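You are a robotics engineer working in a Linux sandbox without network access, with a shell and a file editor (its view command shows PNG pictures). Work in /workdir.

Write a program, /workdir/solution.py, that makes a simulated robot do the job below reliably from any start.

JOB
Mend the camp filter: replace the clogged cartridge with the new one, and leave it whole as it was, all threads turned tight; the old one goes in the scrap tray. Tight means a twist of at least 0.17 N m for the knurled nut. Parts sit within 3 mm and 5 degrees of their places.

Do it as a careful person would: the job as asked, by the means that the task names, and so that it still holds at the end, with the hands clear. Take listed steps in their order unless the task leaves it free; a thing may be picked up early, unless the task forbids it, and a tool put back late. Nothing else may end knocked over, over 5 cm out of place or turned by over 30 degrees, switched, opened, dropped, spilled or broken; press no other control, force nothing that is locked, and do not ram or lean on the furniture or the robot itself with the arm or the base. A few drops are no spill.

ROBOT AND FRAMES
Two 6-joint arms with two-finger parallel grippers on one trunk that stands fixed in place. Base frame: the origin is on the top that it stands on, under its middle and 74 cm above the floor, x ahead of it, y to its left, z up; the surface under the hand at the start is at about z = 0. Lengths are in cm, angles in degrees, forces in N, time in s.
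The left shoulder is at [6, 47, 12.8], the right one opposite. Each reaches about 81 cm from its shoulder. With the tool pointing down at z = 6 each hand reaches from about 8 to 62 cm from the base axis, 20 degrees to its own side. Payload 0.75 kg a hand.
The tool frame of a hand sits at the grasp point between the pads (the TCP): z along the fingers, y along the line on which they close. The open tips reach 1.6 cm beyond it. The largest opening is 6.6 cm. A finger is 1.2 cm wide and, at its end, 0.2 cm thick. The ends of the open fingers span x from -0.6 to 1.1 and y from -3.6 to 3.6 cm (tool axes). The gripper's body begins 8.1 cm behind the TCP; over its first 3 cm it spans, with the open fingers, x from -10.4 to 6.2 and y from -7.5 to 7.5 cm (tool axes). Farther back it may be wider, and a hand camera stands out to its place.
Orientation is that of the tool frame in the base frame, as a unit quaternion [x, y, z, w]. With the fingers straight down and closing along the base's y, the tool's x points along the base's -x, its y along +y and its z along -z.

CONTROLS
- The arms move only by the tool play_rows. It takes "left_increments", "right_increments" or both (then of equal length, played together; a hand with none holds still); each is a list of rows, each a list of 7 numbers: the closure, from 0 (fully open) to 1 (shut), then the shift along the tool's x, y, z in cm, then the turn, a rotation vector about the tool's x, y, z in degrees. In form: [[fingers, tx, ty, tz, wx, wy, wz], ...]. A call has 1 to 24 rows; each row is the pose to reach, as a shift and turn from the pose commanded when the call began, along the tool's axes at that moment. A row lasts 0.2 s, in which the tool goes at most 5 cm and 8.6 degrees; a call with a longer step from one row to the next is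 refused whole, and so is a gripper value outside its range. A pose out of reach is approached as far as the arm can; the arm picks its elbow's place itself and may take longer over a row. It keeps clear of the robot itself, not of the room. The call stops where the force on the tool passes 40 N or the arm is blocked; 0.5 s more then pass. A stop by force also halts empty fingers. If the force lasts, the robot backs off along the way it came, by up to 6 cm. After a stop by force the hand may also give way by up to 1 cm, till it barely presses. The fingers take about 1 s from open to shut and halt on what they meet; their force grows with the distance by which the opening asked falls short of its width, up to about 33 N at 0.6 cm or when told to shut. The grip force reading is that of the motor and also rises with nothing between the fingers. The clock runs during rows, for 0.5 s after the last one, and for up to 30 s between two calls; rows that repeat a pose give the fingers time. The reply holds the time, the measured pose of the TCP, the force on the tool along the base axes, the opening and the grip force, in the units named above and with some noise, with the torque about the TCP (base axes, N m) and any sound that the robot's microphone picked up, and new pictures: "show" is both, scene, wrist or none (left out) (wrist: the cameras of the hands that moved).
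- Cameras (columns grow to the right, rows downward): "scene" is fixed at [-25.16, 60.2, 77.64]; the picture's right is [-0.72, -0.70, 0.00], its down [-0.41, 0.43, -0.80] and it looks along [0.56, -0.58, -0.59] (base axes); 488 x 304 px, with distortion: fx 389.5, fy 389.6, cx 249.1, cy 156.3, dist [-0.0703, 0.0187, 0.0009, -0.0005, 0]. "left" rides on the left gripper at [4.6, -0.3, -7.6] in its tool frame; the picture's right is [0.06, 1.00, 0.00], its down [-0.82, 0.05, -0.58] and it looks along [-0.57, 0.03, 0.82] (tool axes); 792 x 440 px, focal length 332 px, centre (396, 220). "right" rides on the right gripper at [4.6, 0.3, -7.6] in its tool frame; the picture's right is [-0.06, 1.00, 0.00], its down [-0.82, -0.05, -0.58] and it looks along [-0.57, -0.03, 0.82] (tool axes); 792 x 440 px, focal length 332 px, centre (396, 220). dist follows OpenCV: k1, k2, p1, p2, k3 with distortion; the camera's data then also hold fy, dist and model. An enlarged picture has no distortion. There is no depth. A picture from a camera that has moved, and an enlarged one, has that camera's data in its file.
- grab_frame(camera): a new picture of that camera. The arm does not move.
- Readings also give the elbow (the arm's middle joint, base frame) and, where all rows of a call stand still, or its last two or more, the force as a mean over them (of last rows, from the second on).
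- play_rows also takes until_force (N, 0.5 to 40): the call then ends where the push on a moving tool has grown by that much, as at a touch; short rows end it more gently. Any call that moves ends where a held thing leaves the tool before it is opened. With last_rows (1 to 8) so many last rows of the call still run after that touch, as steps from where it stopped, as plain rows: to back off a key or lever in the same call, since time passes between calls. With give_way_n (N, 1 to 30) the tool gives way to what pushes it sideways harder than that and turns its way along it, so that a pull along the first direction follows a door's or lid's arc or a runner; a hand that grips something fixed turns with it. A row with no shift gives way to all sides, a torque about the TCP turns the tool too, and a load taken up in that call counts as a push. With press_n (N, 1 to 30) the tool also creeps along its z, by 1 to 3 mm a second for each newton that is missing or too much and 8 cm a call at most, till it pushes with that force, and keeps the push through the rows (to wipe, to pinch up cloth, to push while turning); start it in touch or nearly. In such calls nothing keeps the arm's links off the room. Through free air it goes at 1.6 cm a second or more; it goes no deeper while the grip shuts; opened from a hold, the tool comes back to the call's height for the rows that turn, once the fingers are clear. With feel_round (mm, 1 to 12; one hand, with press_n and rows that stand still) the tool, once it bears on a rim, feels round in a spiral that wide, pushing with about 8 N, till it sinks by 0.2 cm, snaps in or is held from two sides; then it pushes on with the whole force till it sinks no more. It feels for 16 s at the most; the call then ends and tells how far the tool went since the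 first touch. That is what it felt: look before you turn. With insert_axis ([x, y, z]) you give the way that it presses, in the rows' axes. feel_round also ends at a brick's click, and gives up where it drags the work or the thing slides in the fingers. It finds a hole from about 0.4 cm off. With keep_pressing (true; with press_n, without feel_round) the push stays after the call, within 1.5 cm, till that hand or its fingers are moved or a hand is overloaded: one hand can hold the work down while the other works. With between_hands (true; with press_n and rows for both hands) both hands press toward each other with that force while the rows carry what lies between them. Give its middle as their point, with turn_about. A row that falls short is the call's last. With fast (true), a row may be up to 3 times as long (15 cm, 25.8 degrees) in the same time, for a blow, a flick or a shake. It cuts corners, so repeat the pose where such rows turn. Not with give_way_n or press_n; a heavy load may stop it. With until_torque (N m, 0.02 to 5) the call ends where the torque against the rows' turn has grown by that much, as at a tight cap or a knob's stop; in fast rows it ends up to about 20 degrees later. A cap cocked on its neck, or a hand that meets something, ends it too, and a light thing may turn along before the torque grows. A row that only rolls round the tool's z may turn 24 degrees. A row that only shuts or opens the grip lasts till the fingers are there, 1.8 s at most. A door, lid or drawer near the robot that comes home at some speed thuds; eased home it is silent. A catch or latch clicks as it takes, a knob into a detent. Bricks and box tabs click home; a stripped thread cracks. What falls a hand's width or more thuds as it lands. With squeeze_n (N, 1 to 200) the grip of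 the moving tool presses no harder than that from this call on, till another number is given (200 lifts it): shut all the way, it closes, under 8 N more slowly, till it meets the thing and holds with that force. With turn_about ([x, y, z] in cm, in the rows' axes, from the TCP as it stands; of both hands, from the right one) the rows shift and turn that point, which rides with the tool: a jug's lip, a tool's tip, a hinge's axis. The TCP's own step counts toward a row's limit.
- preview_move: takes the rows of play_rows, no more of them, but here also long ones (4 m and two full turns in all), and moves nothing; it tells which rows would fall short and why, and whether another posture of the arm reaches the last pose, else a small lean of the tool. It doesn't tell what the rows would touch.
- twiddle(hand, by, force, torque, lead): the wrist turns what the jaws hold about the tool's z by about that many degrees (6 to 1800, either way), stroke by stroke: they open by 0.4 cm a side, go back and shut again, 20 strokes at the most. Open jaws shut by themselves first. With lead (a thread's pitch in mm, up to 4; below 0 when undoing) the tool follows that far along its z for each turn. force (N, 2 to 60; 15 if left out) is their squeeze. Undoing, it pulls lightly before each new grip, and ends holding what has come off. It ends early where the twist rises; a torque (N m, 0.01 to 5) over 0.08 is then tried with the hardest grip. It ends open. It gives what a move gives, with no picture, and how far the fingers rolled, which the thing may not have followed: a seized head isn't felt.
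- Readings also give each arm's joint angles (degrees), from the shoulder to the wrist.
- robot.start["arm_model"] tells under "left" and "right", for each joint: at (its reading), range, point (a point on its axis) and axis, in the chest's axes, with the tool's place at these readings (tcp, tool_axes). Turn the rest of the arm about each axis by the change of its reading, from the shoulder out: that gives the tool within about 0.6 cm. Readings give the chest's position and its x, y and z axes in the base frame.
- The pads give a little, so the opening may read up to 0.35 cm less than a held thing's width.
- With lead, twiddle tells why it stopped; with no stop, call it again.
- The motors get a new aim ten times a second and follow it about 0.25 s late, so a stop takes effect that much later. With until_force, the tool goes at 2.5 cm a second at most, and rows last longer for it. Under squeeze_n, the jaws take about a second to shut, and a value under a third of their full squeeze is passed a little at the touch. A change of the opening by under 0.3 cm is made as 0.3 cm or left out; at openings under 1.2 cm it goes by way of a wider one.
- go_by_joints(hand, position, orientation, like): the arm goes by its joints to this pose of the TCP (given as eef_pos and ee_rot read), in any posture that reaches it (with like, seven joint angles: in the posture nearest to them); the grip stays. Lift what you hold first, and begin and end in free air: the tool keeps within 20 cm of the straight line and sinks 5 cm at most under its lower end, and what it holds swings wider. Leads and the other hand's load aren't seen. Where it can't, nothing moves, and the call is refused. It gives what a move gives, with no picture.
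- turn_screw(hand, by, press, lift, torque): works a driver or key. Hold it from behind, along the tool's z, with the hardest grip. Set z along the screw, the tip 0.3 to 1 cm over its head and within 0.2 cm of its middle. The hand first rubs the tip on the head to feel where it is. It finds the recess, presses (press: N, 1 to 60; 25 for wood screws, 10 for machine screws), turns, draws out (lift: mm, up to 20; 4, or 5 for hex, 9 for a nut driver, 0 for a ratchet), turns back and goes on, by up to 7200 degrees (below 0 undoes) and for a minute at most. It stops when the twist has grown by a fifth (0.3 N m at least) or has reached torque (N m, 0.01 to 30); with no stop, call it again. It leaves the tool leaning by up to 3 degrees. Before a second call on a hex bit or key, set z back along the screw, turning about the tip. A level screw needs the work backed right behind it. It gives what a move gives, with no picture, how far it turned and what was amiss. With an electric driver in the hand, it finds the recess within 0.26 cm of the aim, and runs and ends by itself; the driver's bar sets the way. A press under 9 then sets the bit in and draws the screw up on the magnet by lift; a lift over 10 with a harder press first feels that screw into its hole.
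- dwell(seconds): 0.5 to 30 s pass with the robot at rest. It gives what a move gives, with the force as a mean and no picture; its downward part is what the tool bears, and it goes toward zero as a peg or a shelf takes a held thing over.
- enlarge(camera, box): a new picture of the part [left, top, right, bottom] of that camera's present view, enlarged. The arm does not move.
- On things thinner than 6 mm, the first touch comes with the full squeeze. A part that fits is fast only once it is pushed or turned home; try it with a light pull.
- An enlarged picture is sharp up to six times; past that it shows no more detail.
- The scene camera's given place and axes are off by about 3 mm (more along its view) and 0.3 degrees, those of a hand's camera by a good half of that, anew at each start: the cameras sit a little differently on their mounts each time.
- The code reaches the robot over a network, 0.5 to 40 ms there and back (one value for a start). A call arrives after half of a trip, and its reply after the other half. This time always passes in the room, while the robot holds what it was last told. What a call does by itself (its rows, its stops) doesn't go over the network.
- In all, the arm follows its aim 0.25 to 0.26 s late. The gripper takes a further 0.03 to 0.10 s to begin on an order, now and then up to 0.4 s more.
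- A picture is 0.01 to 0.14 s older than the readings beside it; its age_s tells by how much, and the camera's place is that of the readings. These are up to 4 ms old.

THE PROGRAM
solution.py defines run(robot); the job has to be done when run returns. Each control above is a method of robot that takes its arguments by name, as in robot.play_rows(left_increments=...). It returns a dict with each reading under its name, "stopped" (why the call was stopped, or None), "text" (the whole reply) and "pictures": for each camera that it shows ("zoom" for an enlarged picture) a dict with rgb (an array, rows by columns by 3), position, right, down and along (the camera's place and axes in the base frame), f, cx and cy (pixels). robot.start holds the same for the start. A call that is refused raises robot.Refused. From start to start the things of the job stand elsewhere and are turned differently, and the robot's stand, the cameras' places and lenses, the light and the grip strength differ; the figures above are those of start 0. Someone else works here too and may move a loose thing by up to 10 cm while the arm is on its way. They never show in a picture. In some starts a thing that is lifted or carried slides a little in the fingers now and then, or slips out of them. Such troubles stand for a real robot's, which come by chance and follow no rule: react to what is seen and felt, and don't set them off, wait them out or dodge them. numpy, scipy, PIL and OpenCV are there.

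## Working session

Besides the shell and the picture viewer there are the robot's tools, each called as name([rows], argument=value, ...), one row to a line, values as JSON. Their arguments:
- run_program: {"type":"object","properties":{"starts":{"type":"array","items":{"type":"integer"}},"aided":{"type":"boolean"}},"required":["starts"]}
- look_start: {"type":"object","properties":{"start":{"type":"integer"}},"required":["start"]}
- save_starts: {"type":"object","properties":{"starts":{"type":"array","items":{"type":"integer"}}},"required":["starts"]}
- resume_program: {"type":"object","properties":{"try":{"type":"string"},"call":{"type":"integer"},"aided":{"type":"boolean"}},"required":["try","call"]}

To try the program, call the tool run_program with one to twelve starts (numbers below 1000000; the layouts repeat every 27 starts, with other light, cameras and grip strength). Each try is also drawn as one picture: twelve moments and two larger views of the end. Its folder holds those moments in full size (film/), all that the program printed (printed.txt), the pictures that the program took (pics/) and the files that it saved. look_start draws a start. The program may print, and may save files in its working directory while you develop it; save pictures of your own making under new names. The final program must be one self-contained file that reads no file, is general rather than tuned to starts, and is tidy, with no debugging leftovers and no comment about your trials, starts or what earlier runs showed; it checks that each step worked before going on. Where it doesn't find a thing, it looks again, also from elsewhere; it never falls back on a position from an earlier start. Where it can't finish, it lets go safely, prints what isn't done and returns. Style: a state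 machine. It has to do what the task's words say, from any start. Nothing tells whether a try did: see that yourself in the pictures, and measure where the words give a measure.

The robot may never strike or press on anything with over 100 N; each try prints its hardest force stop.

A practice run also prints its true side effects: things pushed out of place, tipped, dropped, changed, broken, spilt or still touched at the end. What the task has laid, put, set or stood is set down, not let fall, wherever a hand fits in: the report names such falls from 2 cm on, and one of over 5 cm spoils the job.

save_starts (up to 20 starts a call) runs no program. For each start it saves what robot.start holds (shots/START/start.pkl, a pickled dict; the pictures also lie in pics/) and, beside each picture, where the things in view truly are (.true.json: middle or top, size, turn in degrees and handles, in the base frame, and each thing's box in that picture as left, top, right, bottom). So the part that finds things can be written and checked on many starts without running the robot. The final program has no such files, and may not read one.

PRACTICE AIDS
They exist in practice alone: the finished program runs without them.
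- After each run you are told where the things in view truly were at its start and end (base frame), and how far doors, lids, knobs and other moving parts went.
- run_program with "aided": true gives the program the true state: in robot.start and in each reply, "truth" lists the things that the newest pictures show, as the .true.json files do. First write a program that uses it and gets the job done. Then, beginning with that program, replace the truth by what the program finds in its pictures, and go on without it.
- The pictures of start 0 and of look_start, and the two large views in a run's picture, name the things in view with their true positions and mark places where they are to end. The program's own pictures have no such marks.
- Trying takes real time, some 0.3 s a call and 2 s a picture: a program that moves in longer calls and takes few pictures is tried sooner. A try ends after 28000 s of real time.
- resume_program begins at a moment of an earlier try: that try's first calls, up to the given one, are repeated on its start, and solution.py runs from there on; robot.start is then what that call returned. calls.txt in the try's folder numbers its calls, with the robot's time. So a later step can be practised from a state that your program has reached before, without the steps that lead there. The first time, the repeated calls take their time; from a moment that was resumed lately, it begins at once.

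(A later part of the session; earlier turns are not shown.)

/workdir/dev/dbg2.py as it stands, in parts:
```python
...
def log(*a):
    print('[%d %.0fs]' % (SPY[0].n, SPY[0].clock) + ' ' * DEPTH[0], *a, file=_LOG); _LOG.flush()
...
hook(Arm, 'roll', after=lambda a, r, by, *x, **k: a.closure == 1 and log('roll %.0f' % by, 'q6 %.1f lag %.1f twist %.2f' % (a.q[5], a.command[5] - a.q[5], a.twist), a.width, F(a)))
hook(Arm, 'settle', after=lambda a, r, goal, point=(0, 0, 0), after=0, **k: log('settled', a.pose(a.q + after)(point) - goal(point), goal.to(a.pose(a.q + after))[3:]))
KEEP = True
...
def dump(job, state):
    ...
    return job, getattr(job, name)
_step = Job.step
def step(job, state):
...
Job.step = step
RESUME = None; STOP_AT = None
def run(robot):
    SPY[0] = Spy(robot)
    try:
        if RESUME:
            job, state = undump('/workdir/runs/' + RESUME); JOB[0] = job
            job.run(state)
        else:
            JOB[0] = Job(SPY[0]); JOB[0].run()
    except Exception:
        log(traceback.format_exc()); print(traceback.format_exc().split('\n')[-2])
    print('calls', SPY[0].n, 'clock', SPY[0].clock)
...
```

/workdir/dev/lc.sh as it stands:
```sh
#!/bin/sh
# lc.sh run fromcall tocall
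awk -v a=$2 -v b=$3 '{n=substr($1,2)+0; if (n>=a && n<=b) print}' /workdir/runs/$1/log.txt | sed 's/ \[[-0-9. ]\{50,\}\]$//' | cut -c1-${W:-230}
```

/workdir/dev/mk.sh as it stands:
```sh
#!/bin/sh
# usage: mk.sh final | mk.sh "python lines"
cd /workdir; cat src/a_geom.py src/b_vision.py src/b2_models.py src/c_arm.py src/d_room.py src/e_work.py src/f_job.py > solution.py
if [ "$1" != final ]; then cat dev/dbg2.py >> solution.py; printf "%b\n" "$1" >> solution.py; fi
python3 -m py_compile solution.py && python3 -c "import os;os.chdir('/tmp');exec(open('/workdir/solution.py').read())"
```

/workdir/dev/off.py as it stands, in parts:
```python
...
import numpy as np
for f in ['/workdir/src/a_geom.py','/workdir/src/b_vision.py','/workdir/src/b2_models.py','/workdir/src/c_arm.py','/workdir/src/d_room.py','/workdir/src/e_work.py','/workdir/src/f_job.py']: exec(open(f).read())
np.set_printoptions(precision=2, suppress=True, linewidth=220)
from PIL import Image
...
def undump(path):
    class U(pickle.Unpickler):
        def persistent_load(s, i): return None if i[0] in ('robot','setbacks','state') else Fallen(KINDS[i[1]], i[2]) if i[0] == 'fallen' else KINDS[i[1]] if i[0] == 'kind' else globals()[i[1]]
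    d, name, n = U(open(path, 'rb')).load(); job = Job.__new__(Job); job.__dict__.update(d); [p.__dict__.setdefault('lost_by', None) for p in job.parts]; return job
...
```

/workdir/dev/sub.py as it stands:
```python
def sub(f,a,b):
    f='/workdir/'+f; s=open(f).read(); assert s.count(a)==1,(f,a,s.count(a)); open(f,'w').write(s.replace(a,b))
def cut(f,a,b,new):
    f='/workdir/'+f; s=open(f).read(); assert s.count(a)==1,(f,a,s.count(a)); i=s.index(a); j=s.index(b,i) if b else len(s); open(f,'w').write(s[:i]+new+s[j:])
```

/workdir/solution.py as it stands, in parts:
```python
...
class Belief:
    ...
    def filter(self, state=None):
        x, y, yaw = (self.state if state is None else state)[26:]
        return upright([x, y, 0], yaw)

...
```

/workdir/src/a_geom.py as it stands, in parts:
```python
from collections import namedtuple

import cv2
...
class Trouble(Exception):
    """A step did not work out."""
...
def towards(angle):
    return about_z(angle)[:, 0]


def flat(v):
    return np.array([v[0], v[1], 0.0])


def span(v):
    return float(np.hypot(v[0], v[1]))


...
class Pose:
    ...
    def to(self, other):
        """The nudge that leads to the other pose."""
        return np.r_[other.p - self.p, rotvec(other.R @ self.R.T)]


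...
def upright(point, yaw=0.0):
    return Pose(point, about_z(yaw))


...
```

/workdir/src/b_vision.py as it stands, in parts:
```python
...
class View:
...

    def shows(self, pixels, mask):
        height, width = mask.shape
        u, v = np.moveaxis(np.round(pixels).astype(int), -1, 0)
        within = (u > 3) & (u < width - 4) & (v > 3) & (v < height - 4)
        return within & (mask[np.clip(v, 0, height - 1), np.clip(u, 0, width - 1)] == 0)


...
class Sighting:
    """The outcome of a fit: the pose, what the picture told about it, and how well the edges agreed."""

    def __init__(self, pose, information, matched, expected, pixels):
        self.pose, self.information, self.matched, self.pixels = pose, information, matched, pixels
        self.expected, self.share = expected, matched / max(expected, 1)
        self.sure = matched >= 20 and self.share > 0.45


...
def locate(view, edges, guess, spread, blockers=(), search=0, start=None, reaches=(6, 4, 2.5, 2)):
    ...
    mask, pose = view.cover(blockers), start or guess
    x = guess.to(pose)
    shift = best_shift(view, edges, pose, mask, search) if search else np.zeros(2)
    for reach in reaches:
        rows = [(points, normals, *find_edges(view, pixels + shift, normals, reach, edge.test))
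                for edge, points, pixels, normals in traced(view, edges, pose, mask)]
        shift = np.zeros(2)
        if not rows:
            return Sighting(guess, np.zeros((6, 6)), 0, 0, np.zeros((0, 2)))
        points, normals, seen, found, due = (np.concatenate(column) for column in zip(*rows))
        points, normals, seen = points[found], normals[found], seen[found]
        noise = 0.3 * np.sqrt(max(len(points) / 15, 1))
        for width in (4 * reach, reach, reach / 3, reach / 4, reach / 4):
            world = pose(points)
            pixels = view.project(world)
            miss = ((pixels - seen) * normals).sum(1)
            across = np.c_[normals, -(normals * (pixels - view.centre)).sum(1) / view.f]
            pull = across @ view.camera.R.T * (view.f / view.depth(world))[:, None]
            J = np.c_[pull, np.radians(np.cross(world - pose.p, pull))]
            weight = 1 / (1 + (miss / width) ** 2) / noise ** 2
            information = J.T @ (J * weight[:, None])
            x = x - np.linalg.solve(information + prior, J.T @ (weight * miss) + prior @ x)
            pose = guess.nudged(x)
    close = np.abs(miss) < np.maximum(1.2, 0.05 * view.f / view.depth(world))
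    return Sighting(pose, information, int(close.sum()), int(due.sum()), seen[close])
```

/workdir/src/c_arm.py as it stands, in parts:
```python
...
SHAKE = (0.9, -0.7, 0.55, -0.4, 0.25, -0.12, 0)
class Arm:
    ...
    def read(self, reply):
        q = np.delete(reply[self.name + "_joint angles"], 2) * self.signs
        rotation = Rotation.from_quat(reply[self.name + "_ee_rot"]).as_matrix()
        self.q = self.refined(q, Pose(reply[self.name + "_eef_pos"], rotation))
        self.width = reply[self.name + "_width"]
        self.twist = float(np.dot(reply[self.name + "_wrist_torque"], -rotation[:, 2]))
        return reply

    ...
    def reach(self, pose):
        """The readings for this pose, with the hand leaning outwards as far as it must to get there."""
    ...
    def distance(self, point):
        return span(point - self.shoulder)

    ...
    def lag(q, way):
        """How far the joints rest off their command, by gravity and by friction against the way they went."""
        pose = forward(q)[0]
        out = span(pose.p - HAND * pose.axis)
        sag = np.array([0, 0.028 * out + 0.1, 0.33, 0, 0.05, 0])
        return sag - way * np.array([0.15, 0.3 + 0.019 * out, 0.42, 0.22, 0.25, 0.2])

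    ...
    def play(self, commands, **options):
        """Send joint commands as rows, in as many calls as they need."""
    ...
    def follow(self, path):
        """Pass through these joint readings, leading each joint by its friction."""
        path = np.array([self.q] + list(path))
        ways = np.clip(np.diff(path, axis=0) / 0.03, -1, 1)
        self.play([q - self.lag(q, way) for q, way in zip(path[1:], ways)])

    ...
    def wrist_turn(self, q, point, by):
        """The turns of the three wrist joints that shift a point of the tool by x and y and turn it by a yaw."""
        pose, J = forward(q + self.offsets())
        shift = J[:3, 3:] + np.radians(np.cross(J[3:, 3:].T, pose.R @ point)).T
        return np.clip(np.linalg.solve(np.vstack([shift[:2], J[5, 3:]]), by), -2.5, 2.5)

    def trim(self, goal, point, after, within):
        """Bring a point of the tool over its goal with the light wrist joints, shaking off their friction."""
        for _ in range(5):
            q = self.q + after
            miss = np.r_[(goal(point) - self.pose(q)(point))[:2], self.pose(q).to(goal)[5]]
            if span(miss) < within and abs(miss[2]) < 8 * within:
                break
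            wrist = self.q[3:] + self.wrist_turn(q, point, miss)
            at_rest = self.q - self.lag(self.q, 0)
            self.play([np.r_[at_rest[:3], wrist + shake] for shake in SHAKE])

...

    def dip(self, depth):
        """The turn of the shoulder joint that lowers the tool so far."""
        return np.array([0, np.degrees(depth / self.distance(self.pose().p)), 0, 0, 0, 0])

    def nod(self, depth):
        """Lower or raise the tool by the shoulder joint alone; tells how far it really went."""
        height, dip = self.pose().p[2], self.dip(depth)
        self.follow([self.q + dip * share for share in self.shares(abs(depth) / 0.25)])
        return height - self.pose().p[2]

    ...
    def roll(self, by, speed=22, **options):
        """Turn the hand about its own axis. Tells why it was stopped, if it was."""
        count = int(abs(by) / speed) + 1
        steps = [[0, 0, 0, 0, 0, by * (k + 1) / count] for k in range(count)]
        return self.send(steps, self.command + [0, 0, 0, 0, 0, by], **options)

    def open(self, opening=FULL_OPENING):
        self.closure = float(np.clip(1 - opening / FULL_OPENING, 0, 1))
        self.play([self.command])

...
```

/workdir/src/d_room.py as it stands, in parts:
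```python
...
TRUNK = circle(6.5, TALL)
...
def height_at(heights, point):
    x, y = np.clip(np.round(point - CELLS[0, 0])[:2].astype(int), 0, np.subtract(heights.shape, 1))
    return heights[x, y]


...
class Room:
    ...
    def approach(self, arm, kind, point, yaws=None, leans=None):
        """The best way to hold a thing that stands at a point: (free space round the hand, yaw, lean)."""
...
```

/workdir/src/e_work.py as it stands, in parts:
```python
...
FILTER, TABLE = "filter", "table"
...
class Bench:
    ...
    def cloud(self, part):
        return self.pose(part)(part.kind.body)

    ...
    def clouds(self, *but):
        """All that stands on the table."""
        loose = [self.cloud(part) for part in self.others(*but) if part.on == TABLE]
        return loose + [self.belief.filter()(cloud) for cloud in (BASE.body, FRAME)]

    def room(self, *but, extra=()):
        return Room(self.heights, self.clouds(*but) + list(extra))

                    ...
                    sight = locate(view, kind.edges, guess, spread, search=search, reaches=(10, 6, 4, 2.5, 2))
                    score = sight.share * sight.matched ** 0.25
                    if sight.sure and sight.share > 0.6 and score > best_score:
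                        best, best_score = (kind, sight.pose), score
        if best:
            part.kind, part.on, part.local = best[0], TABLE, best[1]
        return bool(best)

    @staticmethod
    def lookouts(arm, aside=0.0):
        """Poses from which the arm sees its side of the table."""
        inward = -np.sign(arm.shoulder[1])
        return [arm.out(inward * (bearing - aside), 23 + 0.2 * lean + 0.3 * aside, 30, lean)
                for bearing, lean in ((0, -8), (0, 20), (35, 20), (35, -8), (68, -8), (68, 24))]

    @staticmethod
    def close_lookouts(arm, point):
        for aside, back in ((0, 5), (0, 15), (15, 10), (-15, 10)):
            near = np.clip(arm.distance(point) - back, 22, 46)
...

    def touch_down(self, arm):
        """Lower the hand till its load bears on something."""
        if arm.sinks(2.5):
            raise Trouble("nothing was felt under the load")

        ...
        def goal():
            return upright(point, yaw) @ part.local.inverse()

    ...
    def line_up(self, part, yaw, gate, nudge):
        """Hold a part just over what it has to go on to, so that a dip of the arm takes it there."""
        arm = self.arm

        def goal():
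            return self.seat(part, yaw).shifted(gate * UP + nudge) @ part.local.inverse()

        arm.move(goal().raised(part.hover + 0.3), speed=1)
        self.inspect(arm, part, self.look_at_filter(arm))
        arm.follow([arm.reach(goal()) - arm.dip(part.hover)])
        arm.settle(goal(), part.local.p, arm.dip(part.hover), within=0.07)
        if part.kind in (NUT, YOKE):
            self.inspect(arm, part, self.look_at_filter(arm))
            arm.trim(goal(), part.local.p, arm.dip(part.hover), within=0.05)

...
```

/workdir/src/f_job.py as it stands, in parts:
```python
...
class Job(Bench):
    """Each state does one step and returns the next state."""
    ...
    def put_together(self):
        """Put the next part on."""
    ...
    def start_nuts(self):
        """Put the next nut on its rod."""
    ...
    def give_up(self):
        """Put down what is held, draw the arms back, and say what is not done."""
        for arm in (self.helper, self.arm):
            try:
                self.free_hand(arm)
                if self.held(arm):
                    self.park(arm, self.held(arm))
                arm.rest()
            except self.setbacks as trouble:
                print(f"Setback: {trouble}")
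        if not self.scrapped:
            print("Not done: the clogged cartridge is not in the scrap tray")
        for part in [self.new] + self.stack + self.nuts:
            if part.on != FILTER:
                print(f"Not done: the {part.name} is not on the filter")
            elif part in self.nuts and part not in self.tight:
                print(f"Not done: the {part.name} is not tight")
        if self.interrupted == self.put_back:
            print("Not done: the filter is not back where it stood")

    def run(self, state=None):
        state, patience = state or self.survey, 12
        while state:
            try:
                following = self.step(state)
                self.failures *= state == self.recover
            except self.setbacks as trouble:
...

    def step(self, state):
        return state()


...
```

```bash
cd /workdir; W=200 dev/lc.sh 038_start5 748 850 | grep -v "filter r" | sed 's/tilt \[[^]]*\]//' ; grep -h -B1 -A3 "^\[[0-9]* [0-9]*s\]  nod [01].[0-9]* -> " runs/03[039]_*/log.txt | grep -B1 "roll 70" | grep nod | awk '{print $4,$6,$10,$11,$12}' | tr -d '[],' | awk '{printf "%s>%s r%.0f z%s | ",$1,$2,sqrt($3*$3+$4*$4),$5}'
```

```text
[748 951s]  nod 0.94 -> 0.57 z 20.86 F [-9.9, -14.2, -2.3]
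[749 953s]  roll 70 q6 -82.1 lag 0.7 twist 0.11 2.22 F [-0.1, -2.2, 12.2]
[751 955s]  nod -0.50 -> -0.51 z 21.39 F [6.3, 6.7, -1.4]
[752 956s]  nod -0.60 -> -0.60 z 21.99 F [-1.5, -3.2, -9.0]
[753 958s]  roll -70 q6 -151.4 lag -0.5 twist -0.06 2.19 F [0.9, 1.9, -3.2]
[753 958s]  line_up far nut 202.64 0.75 [-0.   -0.19  0.  ]
[755 959s]   inspect far nut [-0.07  0.08  2.11] [-0.14  0.   -0.99] true [36.7, -6.9, 20.2] tilt 5 err [-0.1  -0.07  0.11]
[756 960s]   settled [ 0.05  0.03 -0.06] [ 0.72 -0.57  0.15]
[757 960s]   sees far nut True 100/0.79 [-0.06  0.08  2.1 ]  true [36.9, -6.8, 19.9] tilt 2 err [-0.06 -0.08  0.07]
[757 960s]   inspect far nut [-0.06  0.08  2.1 ] [-0.14  0.   -0.99] true [36.9, -6.8, 19.9] tilt 2 err [-0.06 -0.08  0.07]
[758 961s]     ROBOT: play_rows stopped in row 4 (right hand): the force on the tool passed its limit at 40 N (the readings are from after the stop); the commanded pose is now the measured one ['stopp
[758 961s] !! TROUBLE the right arm was stopped: stopped in row 4 (right hand): the force on the tool passed its limit at 40 N (the readings are from after the stop); the commanded pose is now the mea
[758 961s] == STATE recover 20:51:25
[758 961s] free_hand l
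[762 966s] free_hand r
[766 970s] set_down r far nut [20.97 -9.9   0.  ] 68.00
[769 978s]  sees far nut True 113/0.93 [-0.09  0.06  2.34]  true [21.2, -9.9, 4.1] tilt 1 err [-0.11  0.16  0.06]
[769 978s]  inspect far nut [-0.09  0.06  2.34] [-0.14  0.   -0.99] true [21.2, -9.9, 4.1] tilt 1 err [-0.11  0.16  0.06]
[771 980s]  nod 0.45 -> 0.29 z 2.39 F [-3.8, -5.4, 6.2]
[772 982s]  nod 0.45 -> 0.01 z 2.38 F [-4.4, -8.2, 10.2]
[776 985s]  sees far nut True 139/0.86 [21.08 -9.87  0.11]  true [21.2, -10.0, 0.9] tilt 0 err [-0.12  0.13  0.06]
[776 985s] view_filter
[779 989s] == STATE start_nuts 20:51:51
[779 989s] take r far nut
[779 989s]  find r far nut
[781 990s]   sees far nut True 46/1.00 [ 21.04 -10.06   0.18]  true [21.2, -10.0, 0.9] tilt 0 err [-0.16 -0.06  0.13]
[781 990s]  close_on r far nut 67.83 0.00
[785 995s]   sees far nut True 122/0.76 [21.02 -9.99  0.09]  true [21.2, -10.0, 0.9] tilt 0 err [-0.18  0.01  0.04]
[787 996s]   sees far nut True 152/0.80 [21.03 -9.99  0.04]  true [21.2, -10.0, 0.9] tilt 0 err [-0.17  0.01 -0.01]
[788 997s]   settled [ 0.04  0.04 -0.03] [ 0.07 -0.27  0.15]
[789 999s]   shut 2.16 17.7 F [2.5, 7.5, 0.7]
[791 1000s]  sees far nut True 100/0.76 [0.12 0.07 2.15]  true [21.3, -10.1, 1.8] tilt 0 err [-0.21  0.04  0.04]
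[792 1003s] start_nut far nut
[793 1003s]  sees far nut True 92/0.70 [0.13 0.06 2.15]  true [21.3, -10.1, 21.7] tilt 0 err [-0.2  -0.03  0.11]
[796 1009s]  sees far nut True 87/0.67 [0.09 0.06 2.18]  true [37.0, -6.5, 21.6] tilt 0 err [-0.17 -0.16 -0.05]
[796 1009s]  line_up far nut 202.53 0.75 [0. 0. 0.]
[798 1010s]   sees far nut True 90/0.69 [0.09 0.06 2.17]  true [36.9, -6.5, 20.3] tilt 0 err [-0.09 -0.13 -0.01]
[799 1011s]   settled [0.03 0.03 0.05] [ 0.05  0.08 -0.02]
[800 1011s]   sees far nut True 95/0.73 [0.09 0.06 2.17]  true [36.9, -6.5, 20.0] tilt 1 err [-0.15 -0.19 -0.02]
[804 1018s]    ROBOT: play_rows stopped in row 5 (right hand): the force on the tool passed its limit at 40 N (the readings are from after the stop); the commanded pose is now the measured one ['stopp
[804 1018s] !! TROUBLE the right arm was stopped: stopped in row 5 (right hand): the force on the tool passed its limit at 40 N (the readings are from after the stop); the commanded pose is now the me
[804 1018s] == STATE recover 20:52:17
[804 1018s] free_hand l
[808 1023s] free_hand r
[813 1028s] view_filter
[815 1033s] == STATE start_nuts 20:52:35
[819 1038s] unscrew far nut
[822 1041s]  nod 0.45 -> 0.27 z 20.96 F [0.1, 1.9, 4.2]
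[823 1042s]  nod 0.37 -> 0.30 z 20.66 F [-2.6, -2.6, 1.6]
[824 1044s]  settled [-0.01 -0.01 -0.16] [-0.38  0.49  0.03]
[825 1046s]  shut 2.28 18.4 F [-5.8, -6.4, -0.5]
[826 1049s]  roll -300 q6 -150.4 lag -0.6 twist -0.02 2.28 F [2.6, 3.8, 0.2]
[827 1050s]  nod -0.50 -> -0.45 z 21.18 F [3.2, 3.2, -5.3]
[830 1053s]  sees far nut True 99/0.74 [-0.09  0.04  1.98]  true [36.8, -6.7, 21.9] tilt 1 err [-0.16 -0.18  0.08]
[830 1053s] start_nut far nut
[831 1053s]  sees far nut True 97/0.72 [-0.09  0.04  1.98]  true [36.8, -6.7, 21.9] tilt 1 err [-0.15 -0.15  0.09]
[834 1055s]  sees far nut True 94/0.70 [-0.08  0.04  1.98]  true [36.8, -6.5, 21.5] tilt 0 err [-0.11 -0.12  0.06]
[834 1055s]  line_up far nut 202.69 0.75 [0. 0. 0.]
[836 1056s]   sees far nut True 98/0.74 [-0.09  0.04  1.98]  true [36.9, -6.5, 20.3] tilt 0 err [-0.16 -0.16  0.03]
[837 1057s]   settled [0.03 0.01 0.1 ] [ 0.06  0.03 -0.12]
[838 1057s]   sees far nut True 98/0.73 [-0.08  0.04  1.98]  true [36.8, -6.6, 20.1] tilt 1 err [-0.09 -0.11 -0.03]
[841 1062s]  nod 0.81 -> 0.54 z 20.55 F [-2.3, -2.2, 6.4]
[842 1065s]  roll 70 q6 -81.8 lag 0.5 twist 0.07 2.16 F [-12.0, -18.2, -1.3]
[844 1067s]  nod -0.50 -> -0.02 z 20.53 F [12.1, 15.7, -3.9]
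[846 1071s]  roll 230 q6 147.4 lag 0.9 twist 0.05 2.16 F [4.2, 8.1, -1.1]
[848 1072s] == STATE start_nuts 20:53:34
[848 1072s] == STATE run_nuts_down 20:53:34
0.82>0.35 r10 z3.7 | 0.64>0.13 r8 z4.8 | 0.88>0.46 r1 z8.3 | 0.93>0.52 r5 z6.0 | 1.02>0.67 r10 z0.6 | 0.80>0.36 r6 z7.4 | 0.79>0.46 r14 z1.3 | 0.99>0.61 r10 z3.2 | 0.88>0.53 r6 z3.8 | 1.81>1.54 r12 z1.0 | 0.64>0.17 r1 z10.0 | 0.72>0.30 r6 z4.2 | 0.67>0.22 r14 z-0.6 | 0.47>0.16 r6 z3.4 | 0.45>0.08 r7 z14.0 | 0.71>0.33 r13 z-0.1 | 0.27>0.02 r7 z3.4 | 0.73>0.31 r7 z7.3 | 1.09>0.77 r8 z14.2 | 0.85>0.61 r9 z2.6 | 1.39>1.01 r6 z5.0 | 1.79>1.53 r11 z19.4 | 0.91>0.50 r15 z-1.1 | 0.84>0.38 r6 z5.8 | 0.72>0.49 r10 z0.9 | 0.81>0.42 r10 z2.4 | 0.79>0.46 r21 z-4.2 | 0.83>0.52 r7 z1.3 | 0.41>0.01 r3 z7.3 | 1.58>1.10 r19 z-0.5 | 1.67>1.24 r26 z-3.2 | 0.66>0.31 r2 z6.7 | 0.39>0.01 r6 z13.6 | 0.98>0.61 r4 z5.8 | 0.83>0.51 r4 z9.8 | 1.07>0.77 r16 z0.0 | 0.95>0.57 r18 z-3.2 | 0.71>0.33 r9 z4.1 | 0.56>0.19 r20 z-4.4 | 0.90>0.56 r6 z6.3 | 0.41>-0.01 r2 z11.4 | 0.74>0.19 r7 z5.0 | 0.96>0.55 r4 z7.2 | 0.92>0.50 r6 z6.0 | 1.26>0.89 r14 z2.3 | 0.87>0.35 r2 z9.2 | 1.30>0.84 r3 z7.7 | 1.02>0.63 r10 z4.4 | 0.95>0.60 r3 z9.5 | 0.91>0.45 r12 z-0.2 | 0.88>0.47 r17 z-1.1 | 0.88>0.44 r5 z4.5 | 0.81>0.48 r17 z-1.7 | 0.84>0.41 r7 z7.6 | 1.01>0.59 r16 z-1.8 | 0.95>0.44 r9 z6.2 | 0.66>0.16 r9 z8.9 | 0.89>0.48 r15 z1.6 | 1.38>0.92 r8 z4.5 | 0.91>0.48 r11 z3.3 | 1.00>0.69 r4 z9.7 | 1.04>0.73 r2 z10.0 | 
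```

```bash
cd /workdir; python3 - <<'E'
exec(open('dev/sub.py').read())
cut('src/c_arm.py','    def trim(','    def dip(','''    def trim(self, goal, point, within, hovers=False):
        """Bring a point of the tool over its goal with the light wrist joints, shaking off their friction.

        If the tool hovers, it is aimed such that a dip of the arm takes it there.
        """
        at_rest = self.q - self.lag(self.q, 0)
        for _ in range(5):
            q = self.q + hovers * self.dip(self.pose().p[2] - goal.p[2])
            miss = np.r_[(goal(point) - self.pose(q)(point))[:2], self.pose(q).to(goal)[5]]
            if span(miss) < within and abs(miss[2]) < 8 * within:
                break
            wrist = self.q[3:] + self.wrist_turn(q, point, miss)
            self.play([np.r_[at_rest[:3], wrist + shake] for shake in SHAKE])

    def settle(self, goal, point=np.zeros(3), hover=0.0, within=0.1):
        """Bring a point of the tool to its place in a pose close by, or to so many cm over that."""
        def miss():
            return self.pose(self.q + self.dip(hover)).to(goal)

        for _ in range(2):
            if span(miss()) > 0.3 or np.linalg.norm(miss()[3:]) > 1:
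                self.follow([self.reach(goal) - self.dip(hover)])
        if abs(miss()[2]) > 1.3:
            raise Trouble(f"the {self.name} hand is held up on its way to {np.round(goal.p)}")
        lead = 0.0
        for _ in range(4):
            if abs(miss()[2]) < 0.13:
                break
            depth = lead - miss()[2]
            lead = np.clip(depth - self.nod(depth), -0.3, 0.3)
        self.trim(goal, point, within, hover > 0)

''')
sub('src/e_work.py','arm.settle(goal(), part.local.p, arm.dip(part.hover), within=0.07)','arm.settle(goal(), part.local.p, part.hover, within=0.07)')
sub('src/e_work.py','arm.trim(goal(), part.local.p, arm.dip(part.hover), within=0.05)','arm.trim(goal(), part.local.p, within=0.05, hovers=True)')
sub('dev/dbg2.py',"lambda a, r, goal, point=(0, 0, 0), after=0, **k: log('settled', a.pose(a.q + after)(point) - goal(point), goal.to(a.pose(a.q + after))[3:]))","lambda a, r, goal, point=(0, 0, 0), hover=0, **k: log('settled', a.pose(a.q + a.dip(hover))(point) - goal(point), goal.to(a.pose(a.q + a.dip(hover)))[3:]))")
E
cat > dev/mc.py <<'E'
exec(open('/workdir/dev/off.py').read())
from multiprocessing import Pool
import collections
def can(job,part):
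    arm,kind,pose=job.arm,part.kind,job.pose(part); room=job.room(part)
    yaws=None if kind.is_round else [pose.yaw,pose.yaw+180]
    if room.approach(arm,kind,pose.p,yaws)[0]>0: return 'direct'
    return 'aside' if LAST(job,room,part)>0 else 'NO'
def LAST(job,room,part):
    kind,pose=part.kind,job.pose(part)
    if hasattr(room,'squeeze_in'): return room.squeeze_in(job.arm,kind,pose)[0]
    return room.approach(job.arm,kind,pose.p,None if kind.is_round else [pose.yaw,pose.yaw+180],[0,15,-15,30,-30,42])[0]
def do(run):
    out=[]; rng=np.random.default_rng(1)
    for f in sorted(glob.glob(run+'/s*put_together.pk'))[:5]+sorted(glob.glob(run+'/s*start_nuts.pk'))[:2]:
        job=undump(f); part=next((p for p in [job.new]+job.stack+job.nuts if p.on==TABLE),None)
        if part is None or part.kind.tilt: continue
        keep=part.local; others=[cv2.convexHull(c[:,:2].astype(np.float32)) for c in job.clouds(part)]+[cv2.convexHull(TRUNK[:,:2].astype(np.float32))]
        for _ in range(12):
            part.local=upright(flat(keep.p)+rng.uniform(5,10)*towards(rng.uniform(0,360)),keep.yaw+rng.uniform(-30,30))
            c=job.cloud(part); c=np.vstack([c,(c+np.roll(c,2,0))/2,(c+np.roll(c,4,0))/2])
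            g=min(-cv2.pointPolygonTest(h,(float(p[0]),float(p[1])),True) for h in others for p in c[::max(1,len(c)//40)])
            if g<0.3 or height_at(job.heights,part.local.p)>1: continue
            out.append((part.name.split()[-1],can(job,part),round(g,1),round(job.arm.distance(part.local.p)),f[5:],part.local.p[:2].round()))
    return out
if __name__=='__main__':
    R=sum(Pool(8).map(do,sorted(glob.glob('runs/033_*')+glob.glob('runs/030_*'))),[])
    C=collections.Counter((r[0],r[1]) for r in R); print(sorted(C.items())); print(len(R),sum(r[1]=='NO' for r in R))
    for r in [r for r in R if r[1]=='NO'][:45]: print(*r)
E
time python3 dev/mc.py
```

```text
[(('block', 'aside'), 25), (('block', 'direct'), 223), (('cartridge', 'aside'), 20), (('cartridge', 'direct'), 244), (('dome', 'NO'), 1), (('dome', 'aside'), 6), (('dome', 'direct'), 244), (('nut', 'NO'), 9), (('nut', 'aside'), 31), (('nut', 'direct'), 397), (('ring', 'NO'), 1), (('ring', 'aside'), 54), (('ring', 'direct'), 271), (('yoke', 'NO'), 7), (('yoke', 'aside'), 2), (('yoke', 'direct'), 176)]
1711 18
yoke NO 0.5 25 030_start16/s0518_put_together.pk [ 28. -35.]
yoke NO 2.4 31 030_start16/s0518_put_together.pk [ 32. -30.]
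yoke NO 0.7 27 030_start16/s0518_put_together.pk [ 32. -39.]
yoke NO 0.4 27 030_start16/s0518_put_together.pk [ 29. -34.]
nut NO 0.5 29 030_start16/s0589_start_nuts.pk [ 28. -28.]
dome NO 18.0 40 030_start20/s0496_put_together.pk [ 43. -64.]
nut NO 0.5 37 030_start20/s0621_start_nuts.pk [ 36. -25.]
nut NO 0.9 38 030_start20/s0621_start_nuts.pk [ 37. -25.]
nut NO 0.4 37 030_start5/s0609_start_nuts.pk [ 36. -25.]
nut NO 0.3 35 030_start6/s0631_start_nuts.pk [ 34. -26.]
nut NO 0.4 43 033_start10/s0635_start_nuts.pk [ 30. -11.]
nut NO 0.4 35 033_start12/s0767_start_nuts.pk [ 34. -26.]
nut NO 0.9 36 033_start12/s0767_start_nuts.pk [ 35. -26.]
nut NO 0.9 46 033_start15/s0594_start_nuts.pk [ 8. -1.]
yoke NO 0.9 41 033_start25/s0553_put_together.pk [ 35. -18.]
yoke NO 1.4 42 033_start25/s0553_put_together.pk [ 36. -18.]
ring NO 9.3 41 033_start7/s0429_put_together.pk [ 41. -68.]
yoke NO 1.2 40 033_start8/s0495_put_together.pk [ 38. -23.]
real	0m6.994s
user	0m13.487s
sys	0m0.135s
```

```bash
cd /workdir; python3 - <<'E'
exec(open('dev/sub.py').read())
sub('src/f_job.py','''        if self.interrupted == self.put_back:
            print("Not done: the filter is not back where it stood")

    def run(self, state=None):
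        state, patience = state or self.survey, 12
        while state:
            try:
                following = self.step(state)
''','''        if self.home and span(self.belief.filter().p - self.home.p) > 3:
            print("Not done: the filter is not back where it stood")

    def run(self, state):
        patience = 12
        while state:
            try:
                following = state()
''')
cut('src/f_job.py','''
    def step(self, state):''',None,'''

def run(robot):
    job = Job(robot)
    job.run(job.survey)
''')
sub('src/a_geom.py','from collections import namedtuple\n','''"""Mend the camp filter.

The arm on the far side from the scrap tray takes the filter apart, parks the parts on the table and puts them back on
round the new cartridge; the other arm stands the clogged one in the tray. Everything is measured with the hands'
cameras, by fitting the things' outlines to edges; the same fits keep track of what the arms' readings are off by.
"""
from collections import namedtuple
''')
cut('dev/dbg2.py','_step = Job.step','RESUME = None','''def wrap_state(name):
    f = getattr(Job, name)
    @functools.wraps(f)
    def g(job):
        dump(job, getattr(job, name)); log('== STATE', name, time.strftime('%H:%M:%S'))
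        if name == STOP_AT: return None
        try: return f(job)
        except Exception as e:
            log('!! TROUBLE', e, ' < '.join(f.name for f in traceback.extract_tb(e.__traceback__)[::-1] if f.name not in ('g', 'step'))); raise
    setattr(Job, name, g)
for n in 'survey make_room draw_near take_apart take_out_old scrap_old put_together start_nuts run_nuts_down tighten_nuts put_back recover give_up'.split(): wrap_state(n)
''')
sub('dev/dbg2.py','JOB[0].run()','JOB[0].run(JOB[0].survey)')
E
dev/mk.sh final; python3 - <<'E'
import ast,re,collections
s=open('/workdir/solution.py').read(); t=ast.parse(s)
names=collections.Counter(re.findall(r'[A-Za-z_]\w*',re.sub(r'"""[\s\S]*?"""|#.*','',s)))
for n in ast.walk(t):
    if isinstance(n,(ast.FunctionDef,ast.ClassDef)) and names[n.name]<2: print('def',n.name)
    if isinstance(n,ast.Name) and isinstance(n.ctx,ast.Store) and names[n.id]<2: print('var',n.id)
    if isinstance(n,ast.Attribute) and isinstance(n.ctx,ast.Store) and len(re.findall(r'\.'+n.attr+r'\b',s))<2: print('attr',n.attr)
    if isinstance(n,ast.FunctionDef):
        used={x.id for x in ast.walk(n) if isinstance(x,ast.Name)}
        for a in n.args.args:
            if a.arg not in used: print('arg',n.name,a.arg)
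print(max(len(l) for l in s.split('\n')), len(s.split('\n')), sum(len(l)>120 for l in s.split('\n')))
E
```

```text
def __matmul__
def __call__
arg shows self
arg touch_down self
attr pixels
128 2048 18
```

```bash
cd /workdir; python3 - <<'E'
exec(open('dev/sub.py').read())
sub('src/b_vision.py','''matched, expected, pixels):
        self.pose, self.information, self.matched, self.pixels = pose, information, matched, pixels
''','''matched, expected):
        self.pose, self.information, self.matched = pose, information, matched
''')
sub('src/b_vision.py','0, 0, np.zeros((0, 2)))','0, 0)')
sub('src/b_vision.py','int(due.sum()), seen[close])','int(due.sum()))')
sub('dev/off.py',"exec(open(f).read())\n","exec(open(f).read().replace('return Sighting(pose, information, int(close.sum()), int(due.sum()))','s = Sighting(pose, information, int(close.sum()), int(due.sum())); s.pixels = seen[close]; return s'))\nSighting.pixels=()\n")
sub('src/b_vision.py','''    def shows(self, pixels, mask):
        height, width = mask.shape''','''    @staticmethod
    def shows(pixels, mask):
        height, width = mask.shape''')
sub('src/e_work.py','''    def touch_down(self, arm):''','''    @staticmethod
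    def touch_down(arm):''')
E
rm -rf src_bak6; cp -r src src_bak6; dev/mk.sh ""; python3 dev/ff.py 039_start14:56
```

```text
039_start14:56 98 1.0
```

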